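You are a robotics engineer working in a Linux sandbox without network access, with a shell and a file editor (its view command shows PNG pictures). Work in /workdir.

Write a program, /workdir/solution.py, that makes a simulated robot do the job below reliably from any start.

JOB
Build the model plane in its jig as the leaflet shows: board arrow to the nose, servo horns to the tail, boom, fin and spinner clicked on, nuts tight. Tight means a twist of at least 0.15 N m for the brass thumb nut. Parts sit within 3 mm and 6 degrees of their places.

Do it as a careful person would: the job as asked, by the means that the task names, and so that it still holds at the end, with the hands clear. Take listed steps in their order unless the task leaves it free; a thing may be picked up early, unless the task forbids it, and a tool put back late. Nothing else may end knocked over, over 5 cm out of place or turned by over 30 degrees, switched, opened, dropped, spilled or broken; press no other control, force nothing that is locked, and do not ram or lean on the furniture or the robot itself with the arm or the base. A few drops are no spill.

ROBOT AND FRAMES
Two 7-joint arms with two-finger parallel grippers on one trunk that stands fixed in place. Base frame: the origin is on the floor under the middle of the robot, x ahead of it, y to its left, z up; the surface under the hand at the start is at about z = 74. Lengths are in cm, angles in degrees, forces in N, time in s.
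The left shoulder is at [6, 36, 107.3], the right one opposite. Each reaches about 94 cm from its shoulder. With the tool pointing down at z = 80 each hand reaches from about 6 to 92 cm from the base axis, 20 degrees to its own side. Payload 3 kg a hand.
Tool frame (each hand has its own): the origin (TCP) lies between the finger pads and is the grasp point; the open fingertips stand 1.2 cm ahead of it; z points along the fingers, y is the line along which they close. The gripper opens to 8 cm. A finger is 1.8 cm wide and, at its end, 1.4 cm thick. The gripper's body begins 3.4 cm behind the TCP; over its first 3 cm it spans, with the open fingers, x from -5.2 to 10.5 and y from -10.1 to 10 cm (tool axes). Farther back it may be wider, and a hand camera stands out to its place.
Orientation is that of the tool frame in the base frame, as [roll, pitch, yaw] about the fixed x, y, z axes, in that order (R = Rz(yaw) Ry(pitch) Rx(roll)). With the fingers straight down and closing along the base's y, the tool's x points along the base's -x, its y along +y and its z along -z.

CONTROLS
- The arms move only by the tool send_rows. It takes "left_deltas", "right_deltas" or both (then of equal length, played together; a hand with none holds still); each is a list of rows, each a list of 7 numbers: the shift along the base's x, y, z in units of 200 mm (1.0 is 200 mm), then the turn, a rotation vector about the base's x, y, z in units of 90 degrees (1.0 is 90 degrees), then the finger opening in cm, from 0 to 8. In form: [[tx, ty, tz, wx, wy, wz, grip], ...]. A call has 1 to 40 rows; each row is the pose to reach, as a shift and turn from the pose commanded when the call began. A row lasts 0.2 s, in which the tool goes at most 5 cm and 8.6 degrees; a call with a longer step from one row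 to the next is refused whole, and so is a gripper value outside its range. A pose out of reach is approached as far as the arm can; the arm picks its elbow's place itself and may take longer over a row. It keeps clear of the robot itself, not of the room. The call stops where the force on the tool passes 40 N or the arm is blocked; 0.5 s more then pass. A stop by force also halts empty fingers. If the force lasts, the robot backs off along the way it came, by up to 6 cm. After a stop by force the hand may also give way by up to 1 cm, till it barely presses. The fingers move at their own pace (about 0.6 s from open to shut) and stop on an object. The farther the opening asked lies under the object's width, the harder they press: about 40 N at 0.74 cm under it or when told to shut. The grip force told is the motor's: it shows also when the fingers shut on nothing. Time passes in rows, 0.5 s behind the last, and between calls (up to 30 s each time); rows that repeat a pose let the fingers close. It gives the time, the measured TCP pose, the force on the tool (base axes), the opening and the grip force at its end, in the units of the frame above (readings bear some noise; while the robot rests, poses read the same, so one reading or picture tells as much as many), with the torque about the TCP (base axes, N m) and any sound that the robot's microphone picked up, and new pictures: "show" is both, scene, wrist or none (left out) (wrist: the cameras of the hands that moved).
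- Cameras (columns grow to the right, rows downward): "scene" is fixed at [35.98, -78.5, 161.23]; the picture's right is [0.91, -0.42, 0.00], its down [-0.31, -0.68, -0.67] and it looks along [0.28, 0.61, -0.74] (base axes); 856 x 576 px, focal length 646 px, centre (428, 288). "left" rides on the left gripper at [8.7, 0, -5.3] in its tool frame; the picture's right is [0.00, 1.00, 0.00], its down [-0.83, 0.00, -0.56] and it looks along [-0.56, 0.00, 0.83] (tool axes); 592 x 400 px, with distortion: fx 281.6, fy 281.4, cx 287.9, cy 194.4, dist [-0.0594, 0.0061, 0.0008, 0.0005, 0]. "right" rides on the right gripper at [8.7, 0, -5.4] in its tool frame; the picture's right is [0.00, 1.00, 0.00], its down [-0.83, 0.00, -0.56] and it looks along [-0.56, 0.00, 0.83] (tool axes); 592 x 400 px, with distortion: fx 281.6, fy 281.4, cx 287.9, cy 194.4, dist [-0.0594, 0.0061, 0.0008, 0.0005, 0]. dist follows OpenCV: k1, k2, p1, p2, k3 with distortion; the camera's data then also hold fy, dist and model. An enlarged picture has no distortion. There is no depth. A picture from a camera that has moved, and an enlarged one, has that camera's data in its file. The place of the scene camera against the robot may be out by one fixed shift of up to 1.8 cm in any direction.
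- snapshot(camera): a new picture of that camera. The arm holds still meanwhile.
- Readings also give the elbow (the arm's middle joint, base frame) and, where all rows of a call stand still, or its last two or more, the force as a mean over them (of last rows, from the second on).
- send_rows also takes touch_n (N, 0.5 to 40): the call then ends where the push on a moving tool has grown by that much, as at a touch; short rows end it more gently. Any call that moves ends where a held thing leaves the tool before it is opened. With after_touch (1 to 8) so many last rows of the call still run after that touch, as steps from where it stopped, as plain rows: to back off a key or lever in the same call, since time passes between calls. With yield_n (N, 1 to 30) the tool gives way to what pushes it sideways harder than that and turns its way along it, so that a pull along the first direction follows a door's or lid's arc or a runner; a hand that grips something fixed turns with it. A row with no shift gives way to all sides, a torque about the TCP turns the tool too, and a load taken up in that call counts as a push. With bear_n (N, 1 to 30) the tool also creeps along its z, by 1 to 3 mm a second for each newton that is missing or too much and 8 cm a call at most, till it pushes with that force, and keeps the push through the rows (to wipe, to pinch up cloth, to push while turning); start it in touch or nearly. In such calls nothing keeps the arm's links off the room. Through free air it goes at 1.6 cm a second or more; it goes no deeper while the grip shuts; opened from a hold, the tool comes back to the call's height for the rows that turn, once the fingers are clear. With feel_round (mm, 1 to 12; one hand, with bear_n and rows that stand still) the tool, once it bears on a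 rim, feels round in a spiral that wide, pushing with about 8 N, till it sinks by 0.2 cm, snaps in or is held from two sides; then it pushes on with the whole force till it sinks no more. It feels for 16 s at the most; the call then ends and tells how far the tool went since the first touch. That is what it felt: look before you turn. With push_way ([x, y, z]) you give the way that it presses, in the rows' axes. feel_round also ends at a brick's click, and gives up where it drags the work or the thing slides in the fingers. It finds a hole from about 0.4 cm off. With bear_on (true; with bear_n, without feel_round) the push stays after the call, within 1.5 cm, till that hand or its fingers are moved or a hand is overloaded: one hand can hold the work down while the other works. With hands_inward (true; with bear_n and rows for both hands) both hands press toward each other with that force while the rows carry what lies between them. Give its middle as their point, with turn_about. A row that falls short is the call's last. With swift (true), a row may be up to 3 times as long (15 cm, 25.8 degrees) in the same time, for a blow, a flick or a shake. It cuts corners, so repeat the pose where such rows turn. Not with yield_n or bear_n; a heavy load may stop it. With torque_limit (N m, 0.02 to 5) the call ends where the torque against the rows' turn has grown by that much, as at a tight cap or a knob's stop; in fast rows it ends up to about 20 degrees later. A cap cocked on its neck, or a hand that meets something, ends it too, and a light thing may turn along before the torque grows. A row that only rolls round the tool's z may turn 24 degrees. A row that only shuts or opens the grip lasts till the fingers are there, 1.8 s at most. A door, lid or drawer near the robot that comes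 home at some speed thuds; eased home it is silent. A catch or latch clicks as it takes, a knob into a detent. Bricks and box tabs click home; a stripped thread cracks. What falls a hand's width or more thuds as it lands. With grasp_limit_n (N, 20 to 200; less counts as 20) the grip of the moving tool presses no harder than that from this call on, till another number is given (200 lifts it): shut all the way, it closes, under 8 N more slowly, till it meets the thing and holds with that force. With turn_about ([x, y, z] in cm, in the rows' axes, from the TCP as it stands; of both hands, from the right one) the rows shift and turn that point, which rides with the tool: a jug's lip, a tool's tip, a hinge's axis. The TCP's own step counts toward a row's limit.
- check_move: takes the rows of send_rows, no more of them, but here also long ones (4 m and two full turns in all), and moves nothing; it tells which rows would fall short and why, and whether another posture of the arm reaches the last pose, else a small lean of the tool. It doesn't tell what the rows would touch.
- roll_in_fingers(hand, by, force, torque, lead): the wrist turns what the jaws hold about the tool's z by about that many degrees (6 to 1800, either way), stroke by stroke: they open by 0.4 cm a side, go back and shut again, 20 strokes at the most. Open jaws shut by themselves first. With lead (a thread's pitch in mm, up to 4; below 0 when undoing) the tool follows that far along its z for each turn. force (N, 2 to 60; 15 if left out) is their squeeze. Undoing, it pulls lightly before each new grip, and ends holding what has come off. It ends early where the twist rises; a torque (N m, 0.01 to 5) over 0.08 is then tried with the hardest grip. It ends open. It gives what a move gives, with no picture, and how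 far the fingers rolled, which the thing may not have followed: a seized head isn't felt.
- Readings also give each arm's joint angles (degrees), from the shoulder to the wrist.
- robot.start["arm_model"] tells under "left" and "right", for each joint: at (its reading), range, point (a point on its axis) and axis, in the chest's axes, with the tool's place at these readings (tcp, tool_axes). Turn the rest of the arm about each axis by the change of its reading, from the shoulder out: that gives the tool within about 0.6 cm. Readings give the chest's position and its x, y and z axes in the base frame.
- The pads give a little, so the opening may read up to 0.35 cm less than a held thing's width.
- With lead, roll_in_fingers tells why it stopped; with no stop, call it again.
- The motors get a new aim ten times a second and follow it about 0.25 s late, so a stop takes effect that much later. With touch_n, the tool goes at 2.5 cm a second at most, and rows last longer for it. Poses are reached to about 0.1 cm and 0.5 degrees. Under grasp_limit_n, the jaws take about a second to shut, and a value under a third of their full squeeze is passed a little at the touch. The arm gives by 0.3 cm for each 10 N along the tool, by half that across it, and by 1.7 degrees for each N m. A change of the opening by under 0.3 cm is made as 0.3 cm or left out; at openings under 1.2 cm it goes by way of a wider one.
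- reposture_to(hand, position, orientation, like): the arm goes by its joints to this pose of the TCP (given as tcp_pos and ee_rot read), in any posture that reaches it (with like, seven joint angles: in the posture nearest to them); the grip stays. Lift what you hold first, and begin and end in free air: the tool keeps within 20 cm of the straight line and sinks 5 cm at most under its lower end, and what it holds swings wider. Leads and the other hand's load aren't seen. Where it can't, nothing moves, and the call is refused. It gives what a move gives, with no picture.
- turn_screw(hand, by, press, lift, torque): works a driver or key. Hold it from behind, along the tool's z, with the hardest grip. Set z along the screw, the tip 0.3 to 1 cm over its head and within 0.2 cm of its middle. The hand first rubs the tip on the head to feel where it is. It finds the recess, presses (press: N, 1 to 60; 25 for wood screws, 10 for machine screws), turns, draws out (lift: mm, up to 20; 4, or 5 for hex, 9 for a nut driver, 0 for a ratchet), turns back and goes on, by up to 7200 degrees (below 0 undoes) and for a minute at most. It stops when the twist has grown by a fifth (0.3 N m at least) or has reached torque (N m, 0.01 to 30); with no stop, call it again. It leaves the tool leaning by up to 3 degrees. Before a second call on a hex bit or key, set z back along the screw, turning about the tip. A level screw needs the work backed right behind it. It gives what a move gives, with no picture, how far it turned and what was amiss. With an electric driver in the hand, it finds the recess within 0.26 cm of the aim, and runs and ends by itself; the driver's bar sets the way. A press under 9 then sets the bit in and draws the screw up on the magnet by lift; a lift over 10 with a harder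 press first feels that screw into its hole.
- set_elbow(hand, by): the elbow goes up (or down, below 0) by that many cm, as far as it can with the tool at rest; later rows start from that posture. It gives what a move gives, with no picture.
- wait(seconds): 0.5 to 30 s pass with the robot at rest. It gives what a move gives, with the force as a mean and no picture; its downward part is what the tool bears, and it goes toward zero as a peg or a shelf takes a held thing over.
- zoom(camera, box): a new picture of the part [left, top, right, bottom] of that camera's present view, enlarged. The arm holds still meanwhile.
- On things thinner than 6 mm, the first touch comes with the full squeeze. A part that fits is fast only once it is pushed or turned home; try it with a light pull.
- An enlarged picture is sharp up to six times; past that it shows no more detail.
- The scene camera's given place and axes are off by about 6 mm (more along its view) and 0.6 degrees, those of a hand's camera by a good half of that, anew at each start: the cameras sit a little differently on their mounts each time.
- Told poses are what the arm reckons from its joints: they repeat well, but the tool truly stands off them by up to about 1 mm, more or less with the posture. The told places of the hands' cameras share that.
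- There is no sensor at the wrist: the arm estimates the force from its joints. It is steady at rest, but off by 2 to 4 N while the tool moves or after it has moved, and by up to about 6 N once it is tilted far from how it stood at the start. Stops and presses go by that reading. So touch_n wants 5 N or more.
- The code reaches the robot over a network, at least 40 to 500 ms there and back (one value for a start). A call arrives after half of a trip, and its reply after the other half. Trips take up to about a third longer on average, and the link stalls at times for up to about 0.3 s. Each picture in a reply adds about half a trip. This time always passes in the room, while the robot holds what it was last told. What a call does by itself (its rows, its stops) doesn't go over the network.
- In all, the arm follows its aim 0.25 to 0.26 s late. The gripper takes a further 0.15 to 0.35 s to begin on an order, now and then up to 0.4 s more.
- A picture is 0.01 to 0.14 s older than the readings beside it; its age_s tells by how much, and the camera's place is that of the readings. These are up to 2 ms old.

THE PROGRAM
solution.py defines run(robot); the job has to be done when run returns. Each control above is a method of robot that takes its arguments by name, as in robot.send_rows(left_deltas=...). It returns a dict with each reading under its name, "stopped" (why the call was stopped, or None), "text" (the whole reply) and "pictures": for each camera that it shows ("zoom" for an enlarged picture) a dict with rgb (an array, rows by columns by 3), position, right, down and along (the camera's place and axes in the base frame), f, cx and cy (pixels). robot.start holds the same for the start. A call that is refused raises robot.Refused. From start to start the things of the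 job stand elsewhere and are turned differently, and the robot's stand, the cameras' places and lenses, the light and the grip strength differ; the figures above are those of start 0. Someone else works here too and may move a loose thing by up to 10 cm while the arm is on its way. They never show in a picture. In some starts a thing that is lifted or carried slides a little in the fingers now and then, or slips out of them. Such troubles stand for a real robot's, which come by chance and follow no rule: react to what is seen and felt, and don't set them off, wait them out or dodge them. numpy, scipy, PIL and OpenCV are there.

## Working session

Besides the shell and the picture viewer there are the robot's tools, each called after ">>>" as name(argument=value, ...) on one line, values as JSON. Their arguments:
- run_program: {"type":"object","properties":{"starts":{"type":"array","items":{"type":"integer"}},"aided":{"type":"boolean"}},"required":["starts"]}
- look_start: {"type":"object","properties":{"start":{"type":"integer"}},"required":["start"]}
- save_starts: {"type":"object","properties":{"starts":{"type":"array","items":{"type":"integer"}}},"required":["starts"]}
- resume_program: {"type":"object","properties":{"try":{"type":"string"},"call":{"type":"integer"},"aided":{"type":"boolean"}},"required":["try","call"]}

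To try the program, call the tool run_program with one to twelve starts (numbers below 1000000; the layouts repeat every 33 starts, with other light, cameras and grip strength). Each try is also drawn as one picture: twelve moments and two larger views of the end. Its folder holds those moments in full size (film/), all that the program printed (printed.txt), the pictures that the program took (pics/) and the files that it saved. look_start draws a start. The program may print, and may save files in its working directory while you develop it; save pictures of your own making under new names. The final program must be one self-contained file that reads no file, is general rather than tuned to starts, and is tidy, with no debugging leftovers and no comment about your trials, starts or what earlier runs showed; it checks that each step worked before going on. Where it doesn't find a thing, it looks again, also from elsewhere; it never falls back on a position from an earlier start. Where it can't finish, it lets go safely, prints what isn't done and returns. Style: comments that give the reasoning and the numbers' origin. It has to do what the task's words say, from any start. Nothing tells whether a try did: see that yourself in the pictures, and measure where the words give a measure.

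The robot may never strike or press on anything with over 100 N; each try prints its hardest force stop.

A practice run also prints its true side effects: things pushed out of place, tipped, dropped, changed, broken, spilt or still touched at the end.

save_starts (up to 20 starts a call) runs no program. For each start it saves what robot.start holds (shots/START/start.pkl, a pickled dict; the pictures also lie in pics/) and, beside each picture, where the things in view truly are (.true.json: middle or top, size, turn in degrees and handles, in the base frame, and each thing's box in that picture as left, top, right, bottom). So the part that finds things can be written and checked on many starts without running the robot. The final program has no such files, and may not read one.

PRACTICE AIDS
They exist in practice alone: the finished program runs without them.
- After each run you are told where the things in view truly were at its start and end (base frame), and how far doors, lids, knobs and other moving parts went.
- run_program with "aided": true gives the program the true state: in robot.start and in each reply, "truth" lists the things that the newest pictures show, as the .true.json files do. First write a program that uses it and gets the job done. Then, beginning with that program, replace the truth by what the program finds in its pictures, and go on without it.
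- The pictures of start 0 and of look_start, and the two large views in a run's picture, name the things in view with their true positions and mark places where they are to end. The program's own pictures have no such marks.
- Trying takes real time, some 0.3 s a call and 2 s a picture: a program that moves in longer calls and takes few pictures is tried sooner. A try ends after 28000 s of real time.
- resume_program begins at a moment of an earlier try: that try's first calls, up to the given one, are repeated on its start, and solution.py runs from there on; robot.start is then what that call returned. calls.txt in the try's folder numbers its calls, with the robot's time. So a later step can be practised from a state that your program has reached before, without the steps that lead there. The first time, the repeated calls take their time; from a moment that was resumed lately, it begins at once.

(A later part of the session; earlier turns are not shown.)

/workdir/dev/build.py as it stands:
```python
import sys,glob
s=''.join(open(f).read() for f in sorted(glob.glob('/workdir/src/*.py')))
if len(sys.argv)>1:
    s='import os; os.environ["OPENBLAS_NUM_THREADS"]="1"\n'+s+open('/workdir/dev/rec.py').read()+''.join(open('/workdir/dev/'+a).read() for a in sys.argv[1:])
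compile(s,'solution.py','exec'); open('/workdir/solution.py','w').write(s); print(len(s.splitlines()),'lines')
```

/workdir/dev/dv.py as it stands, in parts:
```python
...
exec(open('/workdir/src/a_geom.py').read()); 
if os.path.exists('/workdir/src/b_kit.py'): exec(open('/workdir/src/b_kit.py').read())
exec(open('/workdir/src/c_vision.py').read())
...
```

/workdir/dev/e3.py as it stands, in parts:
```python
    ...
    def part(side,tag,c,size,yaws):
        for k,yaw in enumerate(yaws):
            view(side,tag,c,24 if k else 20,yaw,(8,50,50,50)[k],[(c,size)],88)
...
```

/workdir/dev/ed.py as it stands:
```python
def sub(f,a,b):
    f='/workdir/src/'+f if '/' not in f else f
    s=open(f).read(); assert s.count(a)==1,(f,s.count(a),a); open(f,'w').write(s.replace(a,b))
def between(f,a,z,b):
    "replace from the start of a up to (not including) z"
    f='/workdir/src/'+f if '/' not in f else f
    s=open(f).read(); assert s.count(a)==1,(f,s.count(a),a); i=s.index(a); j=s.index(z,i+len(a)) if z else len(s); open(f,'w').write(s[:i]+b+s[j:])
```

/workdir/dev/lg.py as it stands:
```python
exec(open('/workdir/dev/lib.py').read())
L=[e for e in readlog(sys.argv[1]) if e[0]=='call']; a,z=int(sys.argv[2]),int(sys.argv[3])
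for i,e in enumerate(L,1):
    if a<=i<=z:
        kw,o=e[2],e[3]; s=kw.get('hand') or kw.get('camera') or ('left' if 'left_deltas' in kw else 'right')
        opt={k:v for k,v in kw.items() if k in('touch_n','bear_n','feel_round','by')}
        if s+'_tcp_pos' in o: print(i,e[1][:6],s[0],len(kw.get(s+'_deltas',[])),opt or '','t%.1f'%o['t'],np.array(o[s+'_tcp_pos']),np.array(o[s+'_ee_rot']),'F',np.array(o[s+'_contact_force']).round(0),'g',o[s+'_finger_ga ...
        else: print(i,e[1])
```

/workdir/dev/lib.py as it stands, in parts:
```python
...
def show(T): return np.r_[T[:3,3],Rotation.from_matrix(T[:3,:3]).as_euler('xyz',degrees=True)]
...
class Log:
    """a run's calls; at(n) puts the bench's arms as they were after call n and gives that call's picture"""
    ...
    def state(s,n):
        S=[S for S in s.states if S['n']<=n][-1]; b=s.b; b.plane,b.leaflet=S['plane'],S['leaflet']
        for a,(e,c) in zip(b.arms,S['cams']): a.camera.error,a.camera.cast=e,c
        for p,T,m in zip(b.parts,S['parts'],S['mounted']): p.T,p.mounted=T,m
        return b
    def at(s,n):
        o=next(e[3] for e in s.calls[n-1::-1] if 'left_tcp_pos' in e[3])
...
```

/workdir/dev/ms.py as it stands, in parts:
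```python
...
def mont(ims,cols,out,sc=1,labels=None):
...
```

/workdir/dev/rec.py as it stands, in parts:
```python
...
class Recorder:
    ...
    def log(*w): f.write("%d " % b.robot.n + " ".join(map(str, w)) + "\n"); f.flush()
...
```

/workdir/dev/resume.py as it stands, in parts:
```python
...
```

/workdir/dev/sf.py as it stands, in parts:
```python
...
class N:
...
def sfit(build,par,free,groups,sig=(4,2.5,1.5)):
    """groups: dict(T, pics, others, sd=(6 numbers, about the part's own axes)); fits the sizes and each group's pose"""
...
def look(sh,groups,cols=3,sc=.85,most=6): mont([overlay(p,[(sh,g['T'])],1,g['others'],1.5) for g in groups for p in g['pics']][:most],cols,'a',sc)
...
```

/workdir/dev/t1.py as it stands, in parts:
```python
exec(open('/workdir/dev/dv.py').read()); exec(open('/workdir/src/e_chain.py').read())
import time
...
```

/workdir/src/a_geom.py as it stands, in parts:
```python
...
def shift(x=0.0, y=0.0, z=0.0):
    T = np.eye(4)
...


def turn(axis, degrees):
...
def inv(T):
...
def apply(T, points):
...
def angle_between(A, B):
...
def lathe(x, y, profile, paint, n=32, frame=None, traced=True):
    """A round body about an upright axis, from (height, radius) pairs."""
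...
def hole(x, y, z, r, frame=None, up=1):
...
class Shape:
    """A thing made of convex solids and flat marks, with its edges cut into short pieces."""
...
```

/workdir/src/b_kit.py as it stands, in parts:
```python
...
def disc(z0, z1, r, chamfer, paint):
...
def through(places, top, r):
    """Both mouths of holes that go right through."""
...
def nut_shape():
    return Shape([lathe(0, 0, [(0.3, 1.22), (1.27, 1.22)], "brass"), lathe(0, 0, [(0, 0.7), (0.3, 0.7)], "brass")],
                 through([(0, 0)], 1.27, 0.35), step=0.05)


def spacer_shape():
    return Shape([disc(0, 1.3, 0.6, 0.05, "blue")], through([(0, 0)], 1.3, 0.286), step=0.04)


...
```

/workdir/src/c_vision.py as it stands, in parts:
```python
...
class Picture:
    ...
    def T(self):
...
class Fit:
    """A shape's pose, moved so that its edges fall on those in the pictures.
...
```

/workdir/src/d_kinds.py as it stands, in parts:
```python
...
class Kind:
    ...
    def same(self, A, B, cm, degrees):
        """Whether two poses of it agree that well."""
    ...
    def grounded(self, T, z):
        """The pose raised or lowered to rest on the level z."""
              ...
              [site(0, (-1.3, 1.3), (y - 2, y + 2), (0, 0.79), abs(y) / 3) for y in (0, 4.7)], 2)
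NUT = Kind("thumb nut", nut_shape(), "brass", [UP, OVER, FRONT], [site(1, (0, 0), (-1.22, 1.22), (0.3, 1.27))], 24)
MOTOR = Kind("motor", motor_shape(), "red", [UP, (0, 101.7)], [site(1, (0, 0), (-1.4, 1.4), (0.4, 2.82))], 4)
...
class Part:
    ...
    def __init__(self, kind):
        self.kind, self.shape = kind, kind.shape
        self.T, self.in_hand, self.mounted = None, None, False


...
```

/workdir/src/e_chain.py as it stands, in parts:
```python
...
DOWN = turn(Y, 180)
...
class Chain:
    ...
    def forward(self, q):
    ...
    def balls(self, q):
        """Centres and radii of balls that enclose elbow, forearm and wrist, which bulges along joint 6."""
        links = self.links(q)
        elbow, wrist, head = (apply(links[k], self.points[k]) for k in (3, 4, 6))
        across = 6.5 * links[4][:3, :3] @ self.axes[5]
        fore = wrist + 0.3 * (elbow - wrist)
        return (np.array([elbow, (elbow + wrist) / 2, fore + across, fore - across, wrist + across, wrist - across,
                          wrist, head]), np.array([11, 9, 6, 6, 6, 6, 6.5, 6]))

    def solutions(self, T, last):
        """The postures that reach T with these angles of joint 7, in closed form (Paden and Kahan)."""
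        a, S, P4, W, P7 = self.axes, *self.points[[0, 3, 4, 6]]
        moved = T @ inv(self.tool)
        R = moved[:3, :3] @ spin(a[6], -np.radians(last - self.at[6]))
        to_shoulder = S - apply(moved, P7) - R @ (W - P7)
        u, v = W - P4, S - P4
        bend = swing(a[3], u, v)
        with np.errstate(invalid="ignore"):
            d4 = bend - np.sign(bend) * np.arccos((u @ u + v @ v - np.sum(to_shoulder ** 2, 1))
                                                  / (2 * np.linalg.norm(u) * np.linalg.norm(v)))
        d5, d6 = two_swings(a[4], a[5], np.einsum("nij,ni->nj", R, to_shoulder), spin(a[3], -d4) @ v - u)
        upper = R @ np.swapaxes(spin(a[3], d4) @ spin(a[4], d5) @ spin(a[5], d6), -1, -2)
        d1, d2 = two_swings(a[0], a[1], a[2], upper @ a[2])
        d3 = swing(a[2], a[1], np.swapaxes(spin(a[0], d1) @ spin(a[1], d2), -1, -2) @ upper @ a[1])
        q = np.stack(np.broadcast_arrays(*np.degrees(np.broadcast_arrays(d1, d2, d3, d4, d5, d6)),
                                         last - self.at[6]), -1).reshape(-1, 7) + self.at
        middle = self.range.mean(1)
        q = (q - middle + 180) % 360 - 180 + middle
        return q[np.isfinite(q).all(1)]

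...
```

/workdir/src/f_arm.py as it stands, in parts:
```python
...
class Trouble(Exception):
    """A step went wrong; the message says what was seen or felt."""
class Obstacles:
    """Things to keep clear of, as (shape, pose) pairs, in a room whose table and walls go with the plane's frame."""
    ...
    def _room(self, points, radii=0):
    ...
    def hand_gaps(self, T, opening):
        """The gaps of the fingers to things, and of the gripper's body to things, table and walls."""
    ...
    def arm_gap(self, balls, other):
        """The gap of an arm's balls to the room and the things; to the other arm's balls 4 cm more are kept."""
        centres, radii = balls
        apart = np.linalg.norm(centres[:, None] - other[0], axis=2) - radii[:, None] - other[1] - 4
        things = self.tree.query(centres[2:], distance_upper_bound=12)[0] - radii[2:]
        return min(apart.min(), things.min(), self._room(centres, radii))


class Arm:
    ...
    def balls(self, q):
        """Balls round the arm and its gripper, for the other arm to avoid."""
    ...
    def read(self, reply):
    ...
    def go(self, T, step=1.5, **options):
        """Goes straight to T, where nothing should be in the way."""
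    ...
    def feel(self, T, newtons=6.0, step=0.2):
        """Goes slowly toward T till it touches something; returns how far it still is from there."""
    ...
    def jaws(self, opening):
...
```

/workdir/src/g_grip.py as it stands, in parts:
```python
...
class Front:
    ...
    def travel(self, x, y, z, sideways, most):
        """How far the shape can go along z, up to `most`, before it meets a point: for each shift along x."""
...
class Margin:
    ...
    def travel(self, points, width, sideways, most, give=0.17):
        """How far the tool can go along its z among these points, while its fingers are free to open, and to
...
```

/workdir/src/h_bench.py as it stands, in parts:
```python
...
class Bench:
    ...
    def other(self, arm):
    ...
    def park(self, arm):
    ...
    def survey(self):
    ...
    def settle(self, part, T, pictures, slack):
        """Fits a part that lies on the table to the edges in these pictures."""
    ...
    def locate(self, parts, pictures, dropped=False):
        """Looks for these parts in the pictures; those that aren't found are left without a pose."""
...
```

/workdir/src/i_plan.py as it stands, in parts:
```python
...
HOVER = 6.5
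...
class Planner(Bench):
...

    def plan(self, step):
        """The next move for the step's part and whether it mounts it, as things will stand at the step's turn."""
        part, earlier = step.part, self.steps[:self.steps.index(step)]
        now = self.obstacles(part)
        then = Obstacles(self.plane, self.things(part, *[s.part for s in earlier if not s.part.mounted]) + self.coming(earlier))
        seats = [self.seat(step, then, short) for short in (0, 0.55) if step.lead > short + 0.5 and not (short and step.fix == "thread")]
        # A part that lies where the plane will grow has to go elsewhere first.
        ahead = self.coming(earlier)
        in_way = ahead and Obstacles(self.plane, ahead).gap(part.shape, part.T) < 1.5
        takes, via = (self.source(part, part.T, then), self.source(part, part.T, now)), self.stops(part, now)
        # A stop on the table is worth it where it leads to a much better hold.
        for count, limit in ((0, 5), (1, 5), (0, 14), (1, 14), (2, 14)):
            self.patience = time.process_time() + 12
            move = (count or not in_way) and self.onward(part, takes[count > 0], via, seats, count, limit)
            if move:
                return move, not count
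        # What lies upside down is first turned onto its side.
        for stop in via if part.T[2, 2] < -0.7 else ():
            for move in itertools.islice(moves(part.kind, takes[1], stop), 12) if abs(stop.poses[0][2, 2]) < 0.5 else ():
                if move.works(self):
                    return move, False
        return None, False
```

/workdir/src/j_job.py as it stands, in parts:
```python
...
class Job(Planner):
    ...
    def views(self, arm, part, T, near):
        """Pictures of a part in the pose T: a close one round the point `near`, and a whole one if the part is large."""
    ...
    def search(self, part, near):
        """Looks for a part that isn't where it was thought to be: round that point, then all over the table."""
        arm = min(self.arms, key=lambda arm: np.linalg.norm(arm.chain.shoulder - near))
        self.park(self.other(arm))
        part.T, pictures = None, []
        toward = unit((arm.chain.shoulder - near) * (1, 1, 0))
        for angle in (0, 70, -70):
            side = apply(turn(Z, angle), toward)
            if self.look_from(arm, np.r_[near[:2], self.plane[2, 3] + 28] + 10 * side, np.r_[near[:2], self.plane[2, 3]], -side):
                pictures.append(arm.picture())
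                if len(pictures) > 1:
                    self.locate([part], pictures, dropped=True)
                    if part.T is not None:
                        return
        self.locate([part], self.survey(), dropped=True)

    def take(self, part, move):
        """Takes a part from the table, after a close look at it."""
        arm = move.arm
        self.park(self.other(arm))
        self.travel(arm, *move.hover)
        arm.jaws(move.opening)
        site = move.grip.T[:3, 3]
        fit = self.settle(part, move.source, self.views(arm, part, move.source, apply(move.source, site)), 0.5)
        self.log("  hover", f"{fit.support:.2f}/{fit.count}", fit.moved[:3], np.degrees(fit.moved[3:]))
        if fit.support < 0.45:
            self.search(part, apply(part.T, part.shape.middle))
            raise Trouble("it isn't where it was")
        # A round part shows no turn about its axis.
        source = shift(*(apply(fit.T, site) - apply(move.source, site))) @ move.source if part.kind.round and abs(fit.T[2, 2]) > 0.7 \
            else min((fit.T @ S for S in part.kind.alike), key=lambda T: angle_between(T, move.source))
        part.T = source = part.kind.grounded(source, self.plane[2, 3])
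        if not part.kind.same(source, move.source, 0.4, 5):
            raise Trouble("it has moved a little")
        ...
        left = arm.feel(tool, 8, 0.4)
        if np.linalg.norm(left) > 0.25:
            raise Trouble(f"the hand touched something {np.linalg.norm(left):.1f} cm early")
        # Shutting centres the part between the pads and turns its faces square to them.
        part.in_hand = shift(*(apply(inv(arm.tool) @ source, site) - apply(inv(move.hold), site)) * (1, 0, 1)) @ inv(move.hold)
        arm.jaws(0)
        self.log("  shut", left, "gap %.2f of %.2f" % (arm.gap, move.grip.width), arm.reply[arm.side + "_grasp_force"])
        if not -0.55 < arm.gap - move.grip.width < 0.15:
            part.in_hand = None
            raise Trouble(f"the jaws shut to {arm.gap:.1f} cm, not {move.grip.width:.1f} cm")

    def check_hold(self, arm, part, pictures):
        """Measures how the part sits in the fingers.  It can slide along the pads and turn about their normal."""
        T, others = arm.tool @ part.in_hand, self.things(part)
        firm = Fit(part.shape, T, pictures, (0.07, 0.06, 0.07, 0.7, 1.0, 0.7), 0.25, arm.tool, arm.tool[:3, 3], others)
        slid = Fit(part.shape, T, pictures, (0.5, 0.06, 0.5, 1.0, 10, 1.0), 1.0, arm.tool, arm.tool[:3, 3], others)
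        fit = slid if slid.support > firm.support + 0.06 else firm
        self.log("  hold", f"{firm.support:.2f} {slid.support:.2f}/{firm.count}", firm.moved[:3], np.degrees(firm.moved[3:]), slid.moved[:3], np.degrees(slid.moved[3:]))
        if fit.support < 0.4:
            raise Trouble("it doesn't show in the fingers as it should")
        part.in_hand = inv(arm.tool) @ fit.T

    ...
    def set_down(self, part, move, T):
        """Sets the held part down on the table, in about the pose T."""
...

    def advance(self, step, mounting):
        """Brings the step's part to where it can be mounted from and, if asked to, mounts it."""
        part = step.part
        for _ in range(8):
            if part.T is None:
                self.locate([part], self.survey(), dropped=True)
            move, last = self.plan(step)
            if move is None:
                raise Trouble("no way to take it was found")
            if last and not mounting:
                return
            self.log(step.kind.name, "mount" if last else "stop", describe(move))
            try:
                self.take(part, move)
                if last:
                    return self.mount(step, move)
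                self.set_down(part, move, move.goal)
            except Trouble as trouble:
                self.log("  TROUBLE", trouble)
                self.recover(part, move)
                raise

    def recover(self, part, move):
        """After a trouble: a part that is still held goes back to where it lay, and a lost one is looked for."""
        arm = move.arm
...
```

```bash
cd /workdir; cut -c1-330 runs/022_start0/log.txt; python dev/lg.py 022_start0 155 166
```

```text
113 spacer mount l c1.4 w1.2+1.2/0.2 +0>-0 h[0.3  0.   1.55]
118   hover 0.87/350 [ 0.02 -0.03  0.04] [ 0.03  0.   -1.5 ]
121   shut [-0.03  0.01  0.  ] gap 1.06 of 1.20 40.1
128   hold 0.65 0.46/302 [-0.12  0.07 -0.01] [ 0.01 -0.14  0.03] [-0.19 -0.02 -0.01] [-4.65  9.21  0.8 ]
128   base 0.79/447 [0.09 0.04 0.05] [ 0.16  0.18 -0.04] [0.05 0.09 0.09]
130   in left -0.01 of 2.40 [-0.7  1.   0.7]  0
134   base 0.76/517 [-0.02  0.01  0.05] [ 0.09  0.25 -0.08] [0.05 0.09 0.1 ]
134   seat 0.78/464 [-0.04 -0.01  0.05] [-0.06  0.08  0.13]
134 spacer mount l c1.6 w1.2+1.2/0.2 -0>-0 h[0.3  0.   1.55]
140   hover 0.75/349 [-0.04 -0.02  0.05] [0.03 0.04 0.04]
143   shut [-0.02 -0.03 -0.02] gap 1.10 of 1.20 39.8
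150   hold 0.76 0.77/329 [0.08 0.07 0.03] [-0.17  0.34  0.04] [0.1  0.07 0.02] [-0.21  0.3   0.06]
150   base 0.77/451 [-0.01  0.02  0.07] [ 0.08  0.04 -0.07] [0.05 0.09 0.1 ]
152   in left -0.02 of 2.40 [-0.5  0.5  0.7]  0
156   base 0.75/522 [ 0.03 -0.01  0.06] [ 0.09 -0.02 -0.11] [0.05 0.09 0.1 ]
156   seat 0.78/461 [-0.05  0.01  0.03] [-0.05  0.23  0.01]
156 spacer mount l c0.2 w1.2+1.2/0.7 -0>+0 h[-0.   0.   1.4]
162   hover 0.84/352 [0.03 0.03 0.05] [ 0.02 -0.01 -2.28]
165   shut [ 0.02  0.01 -0.05] gap 0.00 of 1.20 31.6
165   TROUBLE the jaws shut to 0.0 cm, not 1.2 cm
155 zoom
156 zoom
157 send_r l 1  t275.8 [63.54 -6.98 87.04] [-179.5    0.4   59.9] F [-1. -0.  1.] g 1.4 0.1 
158 repost l 0  t277.0 [63.56 -7.01 89.93] [-179.6    0.4   59.9] F [-1.  1.  0.] g 1.4 0.0 
159 repost l 0  t280.0 [62.05 27.86 90.02] [-179.9    0.    46.7] F [-0.  0.  0.] g 1.4 0.1 
160 repost l 0  t282.2 [62.04 27.98 81.92] [-179.9   -0.1   46.7] F [-1.  1.  0.] g 1.4 0.0 
161 send_r l 1  t283.7 [62.05 27.88 81.91] [-179.9   -0.1   46.7] F [-1.  1.  0.] g 2.4 0.0 
162 zoom
163 send_r l 3  t285.9 [62.12 27.95 78.4 ] [-179.9   -0.1   46.7] F [0. 1. 0.] g 2.4 0.1 
164 send_r l 8 {'touch_n': 8} t288.4 [62.08 27.94 75.44] [-179.9   -0.1   46.7] F [0. 1. 0.] g 2.4 0.0 
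165 send_r l 1  t289.9 [62.06 27.94 75.4 ] [-179.9   -0.1   46.7] F [0. 1. 0.] g 0.0 31.6 
166 send_r l 1  t291.4 [62.06 27.94 75.4 ] [-179.9   -0.1   46.7] F [0. 1. 0.] g 2.4 0.0 
```

```bash
cd /workdir && python - <<'EOF'
exec(open('dev/ed.py').read())
between('j_job.py','''    def take(self, part, move):''','''    def check_hold(''','''    def sight(self, arm, part, move, T, slack):
        """The pose of a part on the table, from a close look; it was thought to be T."""
        site = move.grip.T[:3, 3]
        fit = self.settle(part, T, self.views(arm, part, T, apply(T, site)), slack)
        self.log("  sight", f"{fit.support:.2f}/{fit.count}", fit.moved[:3], np.degrees(fit.moved[3:]))
        if fit.support < 0.45:
            part.T, part.last_seen = None, apply(T, part.shape.middle)
            raise Trouble("it isn't where it was")
        if part.kind.round and abs(T[2, 2]) > 0.7:
            # A round part shows no turn about its axis.
            fit.T = shift(*(apply(fit.T, site) - apply(T, site))) @ T
        part.T = part.kind.grounded(min((fit.T @ S for S in part.kind.alike), key=lambda A: angle_between(A, T)), self.plane[2, 3])
        if not part.kind.same(part.T, T, 0.8 * slack, 10 * slack):
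            raise Trouble("it has moved a little")
        return part.T

    def take(self, part, move):
        """Takes a part from the table.  As it may be moved meanwhile, it is looked at again before the jaws shut."""
        arm, site = move.arm, move.grip.T[:3, 3]
        self.park(self.other(arm))
        self.travel(arm, *move.hover)
        arm.jaws(move.opening)
        tool = self.sight(arm, part, move, move.source, 0.5) @ move.hold
        arm.go(tool @ shift(0, 0, -3.0))
        left = np.linalg.norm(arm.feel(tool, 8, 0.4))
        if left > 0.25:
            raise Trouble(f"the hand touched something {left:.1f} cm early")
        self.sight(arm, part, move, part.T, 0.35)
        arm.jaws(0)
        self.log("  shut", "gap %.2f of %.2f" % (arm.gap, move.grip.width), arm.reply[arm.side + "_grasp_force"])
        if not -0.55 < arm.gap - move.grip.width < 0.15:
            raise Trouble(f"the jaws shut to {arm.gap:.1f} cm, not {move.grip.width:.1f} cm")
        # Shutting centres the part between the pads and turns its faces square to them.
        part.in_hand = shift(*(apply(inv(arm.tool) @ part.T, site) - apply(inv(move.hold), site)) * (1, 0, 1)) @ inv(move.hold)

''')
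sub('j_job.py','''                self.locate([part], self.survey(), dropped=True)
            move, last''','''                self.search(part, part.last_seen)
            move, last''')
sub('j_job.py','''                self.recover(part, move)
                raise
''','''                self.recover(part, move)
                self.troubles = getattr(self, "troubles", 0) + 1
                if self.troubles > 3:
                    raise
''')
sub('j_job.py','''            arm.jaws(move.opening)
            return
''','''            arm.jaws(move.opening)
            if np.linalg.norm((arm.tool - move.source @ move.hold)[:3, 3]) < HOVER - 1:
                arm.go(move.hover[0], 0.8)
            return
''')
sub('j_job.py','''        part.in_hand = None
        self.search(part, arm.tool[:3, 3])
''','''        part.T, part.in_hand, part.last_seen = None, None, arm.tool[:3, 3]
''')
sub('d_kinds.py','self.T, self.in_hand, self.mounted = None, None, False','self.T, self.in_hand, self.last_seen, self.mounted = None, None, None, False')
EOF
python dev/resume.py 022 156
```

```text
1992 lines
```

>>> resume_program(try="runs/022_start0", call=156)

```text
start 0: the program ran to its end; ended at 304 s after 15 calls; force stops 0; side effects: none; picture: runs/023_start0/film.png
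truly, at the start (base frame, cm): yellow battery middle [73.1, 44.2, 75.1], turned 67.0 degrees; purple receiver middle [49.3, 9.9, 74.9], turned 133.0 degrees; tail servo middle [44.5, 18.1, 75.8], turned 86.0 degrees; tail servo middle [56.6, 8.2, 75.8], turned -89.0 degrees; blue spacer middle [41.4, 38.0, 74.6], turned 119.0 degrees; blue spacer middle [55.4, 16.9, 74.6], turned -92.0 degrees; blue spacer middle [62.1, 27.9, 74.6], turned -93.0 degrees; blue spacer middle [76.4, 3.4, 74.6], turned 18.0 degrees; controller board middle [71.4, -16.9, 74.5], turned 46.0 degrees; cardboard tailplane middle [51.5, 30.3, 74.6], turned -92.0 degrees; green-tipped wing middle [60.5, -47.7, 75.5], turned 29.0 degrees; red-tipped wing middle [79.5, -40.8, 75.5], turned -157.0 degrees; wing bridge middle [82.0, -24.0, 74.4], turned 7.0 degrees; red motor middle [47.4, -1.9, 76.7], turned 107.0 degrees; small propeller middle [85.0, 30.2, 74.5], turned -151.0 degrees; tail boom middle [67.9, 11.5, 75.9], turned -88.0 degrees
truly, at the end (base frame, cm): yellow battery middle [62.0, -17.7, 82.0], turned 90.0 degrees; purple receiver middle [62.0, 1.9, 81.8], turned 90.0 degrees; tail servo middle [63.7, -2.5, 82.7], turned -90.0 degrees; tail servo middle [60.3, -2.4, 82.7], turned -90.0 degrees; blue spacer middle [41.4, 38.0, 74.6], turned 119.0 degrees; blue spacer middle [60.3, -6.7, 81.5], turned -40.0 degrees; blue spacer middle [69.9, 26.8, 74.6], turned -95.0 degrees; blue spacer middle [63.8, -6.8, 81.5], turned -73.0 degrees; controller board middle [71.4, -16.9, 74.5], turned 46.0 degrees; cardboard tailplane middle [51.5, 30.3, 74.6], turned -92.0 degrees; green-tipped wing middle [60.5, -47.7, 75.5], turned 29.0 degrees; red-tipped wing middle [79.5, -40.8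, 75.5], turned -157.0 degrees; wing bridge middle [82.0, -24.0, 74.4], turned 7.0 degrees; red motor middle [47.4, -1.9, 76.7], turned 107.0 degrees; small propeller middle [85.0, 30.2, 74.5], turned -151.0 degrees; tail boom middle [67.9, 11.5, 75.9], turned -88.0 degrees
Traceback (most recent call last):
  File "solution.py", line 1385, in look_from
    self.travel(arm, T, q)
    ~~~~~~~~~~~^^^^^^^^^^^
  File "solution.py", line 1352, in travel
    arm.swing_to(posture, place)
    ~~~~~~~~~~~~^^^^^^^^^^^^^^^^
  File "solution.py", line 1141, in swing_to
    raise Trouble(reply["stopped"])
<run_path>.Trouble: stopped (left hand): the arm was blocked (hand on something outside); the commanded pose is now the measured one
171 calls, sim 304 s, real 18 s
```

```bash
cd /workdir; cut -c1-400 runs/023_start0/log.txt
```

```text
157 spacer mount l c0.2 w1.2+1.2/0.7 -0>+0 h[-0.   0.   1.4]
163   sight 0.86/352 [0.05 0.02 0.05] [ 0.01 -0.02 -3.31]
166   sight 0.03/325 [ 0.21 -0.13 -0.01] [0.   0.   1.52]
166   TROUBLE it isn't where it was
```

```bash
cd /workdir && python dev/lg.py 023_start0 163 171; python - <<'EOF'
exec(open('/workdir/dev/lib.py').read())
g=Log('023_start0'); b=g.state(170)
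for n in range(168,172):
    e=g.calls[n-1]; o=e[3]; print(n,e[1],{k:np.round(v,1) for k,v in e[2].items() if k in('position','orientation','like')}); print('   ',o.get('left_joint angles'),o.get('left_elbow'),o.get('left_ft_torque'),o.get('right_tcp_pos'))
print(g.calls[170][3]['text'].split('chest axes')[1])
print(b.arms[0].chain.range.T)
EOF
ls runs/023_start0/film
```

```text
163 zoom
164 send_r l 3  t287.5 [62.11 27.97 78.37] [-179.8    0.2   46.8] F [-1.  1.  0.] g 2.4 0.0 
165 send_r l 8 {'touch_n': 8} t290.1 [62.13 27.92 75.41] [-179.8    0.2   46.8] F [-1. -0.  1.] g 2.4 0.2 
166 zoom
167 send_r l 9  t293.5 [62.03 27.9  81.96] [-179.9    0.2   46.8] F [-1. -0. -1.] g 2.4 0.0 
168 repost l 0  t295.0 [61.99 27.93 86.01] [-180.     0.    46.8] F [-1. -1.  0.] g 2.4 0.1 
169 repost l 0  t298.0 [56.91 18.59 92.18] [179.9 -53.5  62.1] F [-0.  2. -1.] g 2.4 0.1 
170 snapshot
171 repost l 0  t304.2 [ 46.35  36.92 102.94] [-155.4  -48.6 -104.9] F [-2.  1.  3.] g 2.4 0.0 stopped (left hand): the arm was blocked
168 reposture_to {'position': array([62.1, 27.9, 86. ]), 'like': array([   6. ,   21.6,    2.1,  123.9,   -1.4,   34.5, -124. ]), 'orientation': array([-180. ,    0. ,   46.9])}
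    [5.6, 21.5, 2.6, 124.0, -1.7, 34.5, -123.8] [25.11, 33.79, 133.71] [0.12, 0.13, 0.02] [35.98, -40.01, 112.0]
169 reposture_to {'position': array([56.9, 18.6, 92.1]), 'like': array([ 36.2,  17.3,  -3.1, 125. , -61.6,  63.9, -43. ]), 'orientation': array([-179.8,  -53.4,   61.5])}
    [35.8, 17.4, -2.8, 124.9, -61.7, 64.1, -42.6] [20.31, 26.2, 135.0] [0.21, 0.47, -0.02] [35.97, -40.0, 112.0]
170 snapshot {}
    None None None None
171 reposture_to {'position': array([ 46.7,  38.1, 103.8]), 'like': array([-20.2, -18.4,  -3.2, 151.3,  62.5,  68.1,  34.1]), 'orientation': array([-155. ,  -52.4,  -98.5])}
    [-18.5, -17.3, -2.6, 150.4, 58.1, 68.1, 31.7] [4.41, 35.9, 139.9] [-0.22, 0.08, 0.19] [35.99, -40.01, 111.99]
: [[1.0, 0.0001, 0.0], [-0.0001, 1.0, 0.0002], [0.0, -0.0002, 1.0]]
stops so far: 1
stopped (left hand): the arm was blocked (hand on something outside); the commanded pose is now the measured one
[[-164.  -99. -164.    6. -164.  -33. -209.]
 [ 164.   99.  164.  174.  164.  179.  119.]]
00_201s.png
01_212s.png
02_212s.png
03_224s.png
04_237s.png
05_252s.png
06_252s.png
07_269s.png
08_284s.png
09_304s.png
10_304s.png
11_304s.png
```

```bash
cd /workdir && python - <<'EOF'
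exec(open('/workdir/dev/lib.py').read())
im=cv2.imread('runs/023_start0/film/11_304s.png')[:,:,::-1]; print(im.shape)
g=Log('023_start0'); b=g.state(170); p=g.at(170)
mont([im,p.rgb],2,'a',1)
c=b.arms[0].chain
q0=np.array([35.8, 17.4, -2.8, 124.9, -61.7, 64.1, -42.6]); q1=np.array([-20.2, -18.4,  -3.2, 151.3,  62.5,  68.1,  34.1]); q=np.array([-18.5, -17.3, -2.6, 150.4, 58.1, 68.1, 31.7])
print((q-q0)/(q1-q0)); print(c.balls(q)[0], c.forward(q))
EOF
```

```text
(400, 640, 3)
[ 0.97  0.97 -0.5   0.97  0.96  1.    0.97]
[[  4.44  35.89 139.91]
 [ 20.21  41.79 129.8 ]
 [ 21.78  45.95 121.68]
 [ 31.25  42.34 129.82]
 [ 31.24  49.5  115.61]
 [ 40.71  45.88 123.76]
 [ 35.98  47.69 119.68]
 [ 44.09  44.6  108.9 ]] [[ -0.17  -0.96   0.23  46.35]
 [ -0.64  -0.07  -0.77  36.95]
 [  0.75  -0.27  -0.6  102.87]
 [  0.     0.     0.     1.  ]]
```

View /workdir/view/a.png

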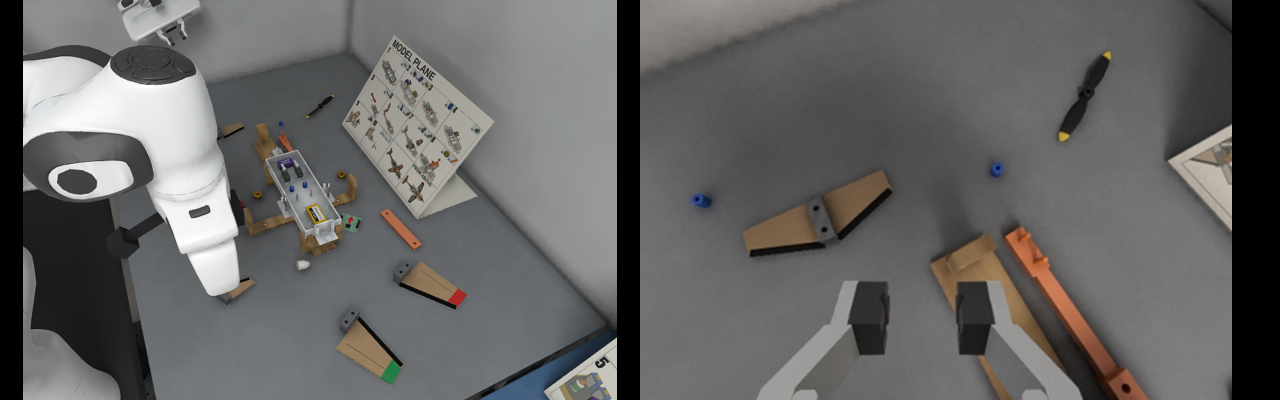

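```bash
cd /workdir && python - <<'EOF'
exec(open('dev/ed.py').read())
between('e_chain.py','''        """Centres and radii of balls that enclose elbow''','''    def solutions(''','''        """Centres and radii of balls that enclose elbow, forearm and wrist.  The wrist bulges along joint 6, and
        the housing of joint 7 ends 29 cm behind the TCP."""
        links = self.links(q)
        elbow, wrist = (apply(links[k], self.points[k]) for k in (3, 4))
        across = 6.5 * links[4][:3, :3] @ self.axes[5]
        fore = wrist + 0.3 * (elbow - wrist)
        housing = apply(links[6] @ self.tool, [(0, 0, -11), (0, 0, -19), (0, 0, -26)])
        return (np.array([elbow, (elbow + wrist) / 2, fore + across, fore - across, wrist + across, wrist - across,
                          wrist, *housing]), np.array([11, 9, 6, 6, 6, 6, 6.5, 6, 6.5, 6.5]))

''')
sub('f_arm.py','self._room(centres, radii))','self._room(centres, radii + 1))')
sub('j_job.py','np.r_[near[:2], self.plane[2, 3]], -side)','np.r_[near[:2], self.plane[2, 3]], side)')
EOF
python dev/resume.py 022 156
```

```text
1994 lines
```

>>> resume_program(try="runs/022_start0", call=156)

```text
start 0: the program ran to its end; ended at 489 s after 112 calls; force stops 0; side effects: none; picture: runs/024_start0/film.png
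truly, at the start (base frame, cm): yellow battery middle [73.1, 44.2, 75.1], turned 67.0 degrees; purple receiver middle [49.3, 9.9, 74.9], turned 133.0 degrees; tail servo middle [44.5, 18.1, 75.8], turned 86.0 degrees; tail servo middle [56.6, 8.2, 75.8], turned -89.0 degrees; blue spacer middle [41.4, 38.0, 74.6], turned 119.0 degrees; blue spacer middle [55.4, 16.9, 74.6], turned -92.0 degrees; blue spacer middle [62.1, 27.9, 74.6], turned -93.0 degrees; blue spacer middle [76.4, 3.4, 74.6], turned 18.0 degrees; controller board middle [71.4, -16.9, 74.5], turned 46.0 degrees; cardboard tailplane middle [51.5, 30.3, 74.6], turned -92.0 degrees; green-tipped wing middle [60.5, -47.7, 75.5], turned 29.0 degrees; red-tipped wing middle [79.5, -40.8, 75.5], turned -157.0 degrees; wing bridge middle [82.0, -24.0, 74.4], turned 7.0 degrees; red motor middle [47.4, -1.9, 76.7], turned 107.0 degrees; small propeller middle [85.0, 30.2, 74.5], turned -151.0 degrees; tail boom middle [67.9, 11.5, 75.9], turned -88.0 degrees
truly, at the end (base frame, cm): yellow battery middle [62.0, -17.7, 82.0], turned 90.0 degrees; purple receiver middle [62.0, 1.9, 81.8], turned 90.0 degrees; tail servo middle [63.7, -2.5, 82.7], turned -90.0 degrees; tail servo middle [60.3, -2.4, 82.7], turned -90.0 degrees; blue spacer middle [63.9, -10.3, 81.5], turned 103.0 degrees; blue spacer middle [60.3, -10.3, 81.5], turned 66.0 degrees; controller board middle [62.1, -8.5, 82.7], turned -90.0 degrees; cardboard tailplane middle [51.5, 30.3, 74.6], turned -92.0 degrees; green-tipped wing middle [60.5, -47.7, 75.5], turned 29.0 degrees; red-tipped wing middle [79.5, -40.8, 75.5], turned -157.0 degrees; wing bridge middle [82.0, -24.0, 74.4], turned 7.0 degrees; red motor middle [47.4, -1.9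, 76.7], turned 107.0 degrees; small propeller middle [85.0, 30.2, 74.5], turned -151.0 degrees; tail boom middle [67.9, 11.5, 75.9], turned -88.0 degrees; cardboard fin middle [39.6, -23.3, 74.6], turned 116.0 degrees; brass thumb nut middle [45.4, 11.5, 74.6], turned -127.0 degrees
Traceback (most recent call last):
  File "solution.py", line 1990, in go_on
    def go_on(b): b.build()
                  ~~~~~~~^^
  File "solution.py", line 1916, in build
    self.advance(later, False)
    ~~~~~~~~~~~~^^^^^^^^^^^^^^
  File "solution.py", line 1879, in advance
    raise Trouble("no way to take it was found")
<run_path>.Trouble: no way to take it was found
268 calls, sim 489 s, real 156 s
```

```bash
cd /workdir; grep -v "base\|sight" runs/024_start0/log.txt | cut -c1-420
```

```text
157 spacer mount l c0.2 w1.2+1.2/0.7 -0>+0 h[-0.   0.   1.4]
166   TROUBLE it isn't where it was
171 spacer             merit 0.40 0.91/0.65 0.91/0.61 0.91/0.67 0.94/0.78 [ 69.88  26.75  73.94  -0.01   0.01 154.98]
171 spacer mount l c0.2 w1.2+1.2/0.7 +0>+0 h[-0.   0.   1.4]
177   shut gap 1.06 of 1.20 40.2
184   hold 0.75 0.75/295 [-0.2  -0.04 -0.03] [-0.03  0.27 -0.01] [-0.24 -0.04 -0.01] [-0.06  0.41  0.02]
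186   in left 0.02 of 2.40 [-1.   0.6  2.1]  0
190   seat 0.79/455 [-0.03 -0.01  0.03] [-0.48 -0.09  0.06]
190 spacer mount l c0.3 w1.2+1.2/0.7 -0>-0 h[-0.   0.   1.4]
200   shut gap 1.09 of 1.20 39.7
206   hold 0.71 0.72/302 [-0.04 -0.01  0.02] [-0.05  0.1   0.01] [-0.04 -0.01  0.02] [-0.06  0.16 -0.02]
208   in left 0.02 of 2.40 [-0.5  0.4  1.1]  0
212   seat 0.74/439 [0.   0.04 0.  ] [ 0.22 -0.14 -1.09]
212 board stop r c2.4 w2.2+1.2/0.7 -10>-10 h[ 0.   -2.41  1.52]
221   shut gap 2.10 of 2.20 40.2
226   hold 0.67 0.73/206 [-0.14 -0.03  0.13] [ 0.4  -0.76  0.63] [-0.25 -0.03  0.21] [ 0.56 -0.82  0.7 ]
228   down [0.01 0.04 0.  ]
230 board mount l c1.5 w5.0+1.2/0.2 -0>-0 h[-0.   0.   1.4]
238   shut gap 4.91 of 5.00 39.8
245   hold 0.81 0.81/1164 [ 0.09  0.06 -0.05] [0.14 0.08 0.22] [ 0.09  0.06 -0.06] [0.12 0.09 0.2 ]
247   in left 0.05 of 1.10 [-0.4  0.5  1.5]  0
251   seat 0.84/1218 [ 0.01  0.   -0.02] [-0.08 -0.07 -0.14]
251 thumb nut stop r c0.6 w2.4+1.2/0.7 +0>-0 h[-0.    0.    1.42]
259   shut gap 2.24 of 2.44 40.0
264   hold 0.62 0.80/219 [-0.26  0.06  0.16] [-0.18 -1.73 -0.03] [-0.57  0.05  0.37] [ 0.21 -2.72  0.04]
266   down [-0.02  0.    0.02]
```

```bash
cd /workdir && grep -n "sight" runs/024_start0/log.txt | cut -c1-100 | tail -12; python - <<'EOF'
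exec(open('/workdir/dev/lib.py').read())
g=Log('024_start0'); ns=[i for i,e in enumerate(g.calls,1) if e[3].get('pictures') and i>215]; print(ns)
b=g.state(251)
mont([g.at(n).rgb for n in (ns[0],226,244,255,258,264) if g.at(n)],3,'a',.9)
EOF
```

```text
2:163   sight 0.86/349 [0.05 0.05 0.04] [ 0.01 -0.02  4.2 ]
3:166   sight 0.03/326 [ 0.21 -0.13  0.  ] [-0.   -0.   -4.81]
7:173   sight 0.82/352 [0.06 0.05 0.05] [ 0.01 -0.03 -2.78]
8:176   sight 0.91/326 [ 0.02 -0.    0.03] [ 0.01 -0.01 -0.63]
16:196   sight 0.78/349 [ 0.   -0.    0.05] [-0.02 -0.03 -1.46]
17:199   sight 0.83/326 [-0.   -0.01  0.05] [-0.02 -0.01 -3.05]
25:217   sight 0.74/647 [-0.05  0.04 -0.03] [ 0.1   0.09 -0.02]
26:220   sight 0.70/374 [-0.02  0.06 -0.01] [ 0.05  0.13 -0.12]
31:234   sight 0.81/653 [-0.11 -0.12 -0.  ] [-0.04 -0.    0.44]
32:237   sight 0.80/630 [ 0.02 -0.04  0.03] [-0.02 -0.03 -0.  ]
40:255   sight 0.65/325 [ 0.02 -0.06 -0.  ] [ 0.03 -0.08  2.99]
41:258   sight 0.65/325 [-0.02 -0.    0.  ] [ 0.01 -0.04 -7.16]
[217, 220, 226, 234, 237, 244, 245, 250, 251, 255, 258, 264]
```

View /workdir/view/a.png

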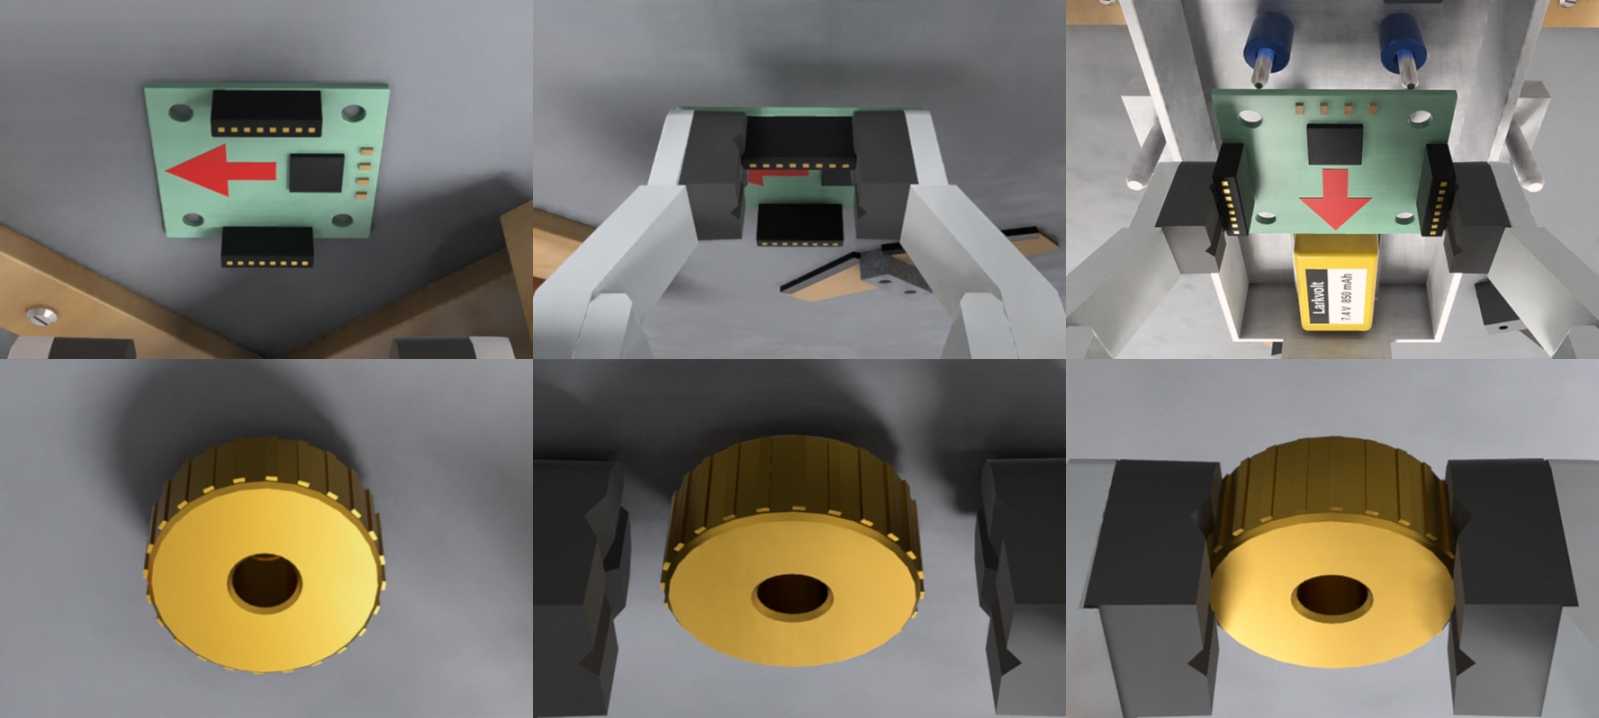

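```bash
cd /workdir && cat > dev/h6.py <<'EOF'
exec(open('/workdir/dev/sf.py').read())
g=Log('024_start0'); b=g.state(251)
P=[g.at(n) for n in (255,258)]; T=shift(*g.arm.tool[:2,3],74.0); q=g.at(264); T2=g.arm.tool@inv(shift(0,0,1.42)@DOWN)
par=dict(r=1.22,h=1.3,z0=.3,rt=1.14,c=.06,hr=.38,rb=1.2)
def sp(p): return Shape([lathe(0,0,[(p.z0,p.rb),(p.h-p.c,p.r),(p.h,p.rt)],'brass',48)],[hole(0,0,p.h,p.hr)],step=.04)
G=[dict(T=T,pics=P,sd=(1,1,.03,.1,.1,.1)),dict(T=T2,pics=[q],sd=(1,1,1,.5,.5,.1))]
for x in G: x['T']=Fit(sp(N(par)),x['T'],x['pics'],(.1,.1,.03,.1,.1,.1),.3).T
sh=sfit(sp,par,['h','c','hr','r','z0','rt'],G,(3,2.5,2,1.5))
print(G[0]['T'][:3,3],show(inv(g.arm.tool)@G[1]['T']@DOWN)); look(sh,G,3,.9)
EOF
python dev/h6.py
```

```text
rms 0.50 px, matched 0.73 {'h': '1.299~0.028', 'c': '0.055~0.003', 'hr': '0.387~0.002', 'r': '1.199~0.002', 'z0': '0.390~0.028', 'rt': '1.148~0.002'}
[76.983 -1.277 74.021] [-0.054  0.067  1.375 -0.211 -0.095  0.003]
```

View /workdir/view/a.png

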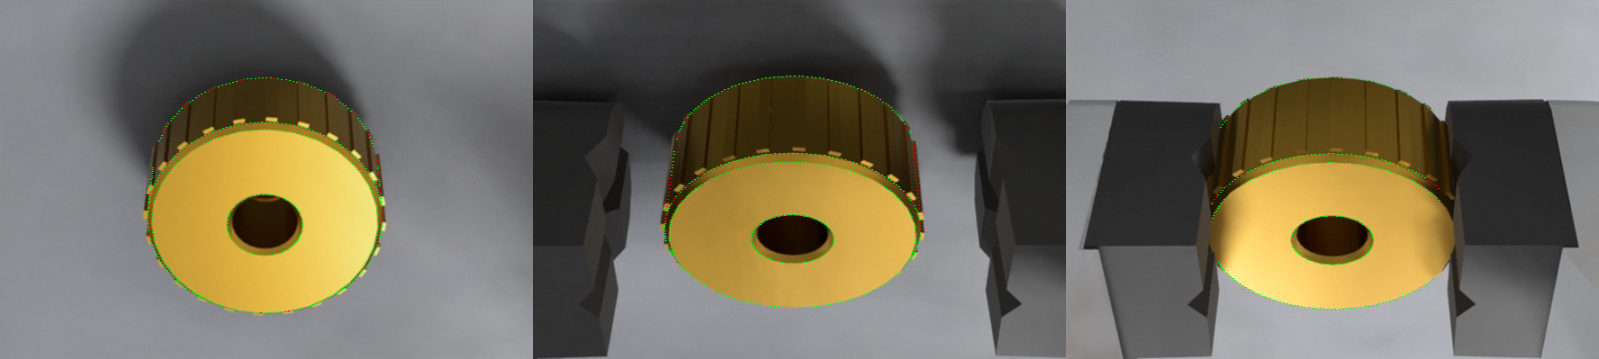

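```bash
cd /workdir && python - <<'EOF'
exec(open('dev/ed.py').read())
between('b_kit.py','''    return Shape([lathe(0, 0, [(0.3, 1.22)''','''\n\ndef spacer_shape''','''    return Shape([disc(0.35, 1.3, 1.2, 0.05, "brass"), lathe(0, 0, [(0, 0.7), (0.35, 0.7)], "brass")],
                 through([(0, 0)], 1.3, 0.387), step=0.05)
''')
sub('d_kinds.py','(-1.22, 1.22), (0.3, 1.27))','(-1.2, 1.2), (0.4, 1.25))')
sub('i_plan.py','''    def plan(self, step):
        """The next move for the step's part and whether it mounts it, as things will stand at the step's turn."""''',
'''    def plan(self, step, away=False):
        """The next move for the step's part and whether it mounts it, as things will stand at the step's turn.
        With `away`, the part has to leave its place now."""''')
sub('i_plan.py','in_way = ahead and Obstacles','in_way = away or ahead and Obstacles')
open('src/i_plan.py','a').write('''
    def blockers(self, step, staying):
        """The steps of the loose parts that leave the hand no room at this step's part."""
        near = {other: other.part.T for other in self.steps if other is not step and other not in staying
                and not other.part.mounted and other.part.T is not None
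                and np.linalg.norm((other.part.T - step.part.T)[:3, 3]) < 20 + other.kind.shape.radius}
        for other in near:
            other.part.T = None
        move, _ = self.plan(step, away=True)
        for other, T in near.items():
            other.part.T = T
        if move is None:
            return []
        tools = [move.source @ move.hold @ shift(0, 0, -back) for back in np.linspace(0, HOVER, 5)]
        gaps = {other: min(min(Obstacles(self.plane, [(other.kind.shape, T)]).hand_gaps(tool, move.opening)) for tool in tools)
                for other, T in near.items()}
        return sorted(gaps, key=gaps.get)[:1]
''')
between('j_job.py','''    def advance(self, step, mounting):''','''            self.log(step.kind.name, "mount"''','''    def advance(self, step, mounting, waiting=()):
        """Brings the step's part to where it can be mounted from and, if asked to, mounts it.
        If other steps are `waiting` for the room that the part takes up, it only goes out of their way."""
        part = step.part
        for _ in range(8):
            if part.T is None:
                self.search(part, part.last_seen)
            move, last = self.plan(step, away=bool(waiting))
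            if move is None:
                blockers = self.blockers(step, waiting)
                self.log(step.kind.name, "blocked by", [other.kind.name for other in blockers])
                if not blockers:
                    raise Trouble("no way to take it was found")
                self.advance(blockers[0], False, (*waiting, step))
                continue
            if last and not mounting:
                return
''')
sub('j_job.py','''                self.set_down(part, move, move.goal)
''','''                self.set_down(part, move, move.goal)
                if waiting:
                    return
''')
EOF
python dev/resume.py 024;  cat > dev/h7.py <<'EOF'
exec(open('/workdir/dev/lib.py').read())
g=Log('024_start0'); b=g.state(268); g.at(268); st=b.steps[16]; t=time.time()
print(show(inv(b.plane)@st.part.T),b.plan(st),[s.kind.name for s in b.blockers(st,())],time.time()-t)
EOF
python dev/h7.py
```

```text
/workdir/runs/024_start0 [(157, 6), (190, 7), (212, 8), (251, 9), (268, 9)]
[  -9.53   -8.59    0.     -0.03   -0.02 -138.58] (None, False) ['motor'] 2.3516385555267334
```

```bash
cd /workdir && python dev/resume.py 024 268
```

```text
2020 lines
```

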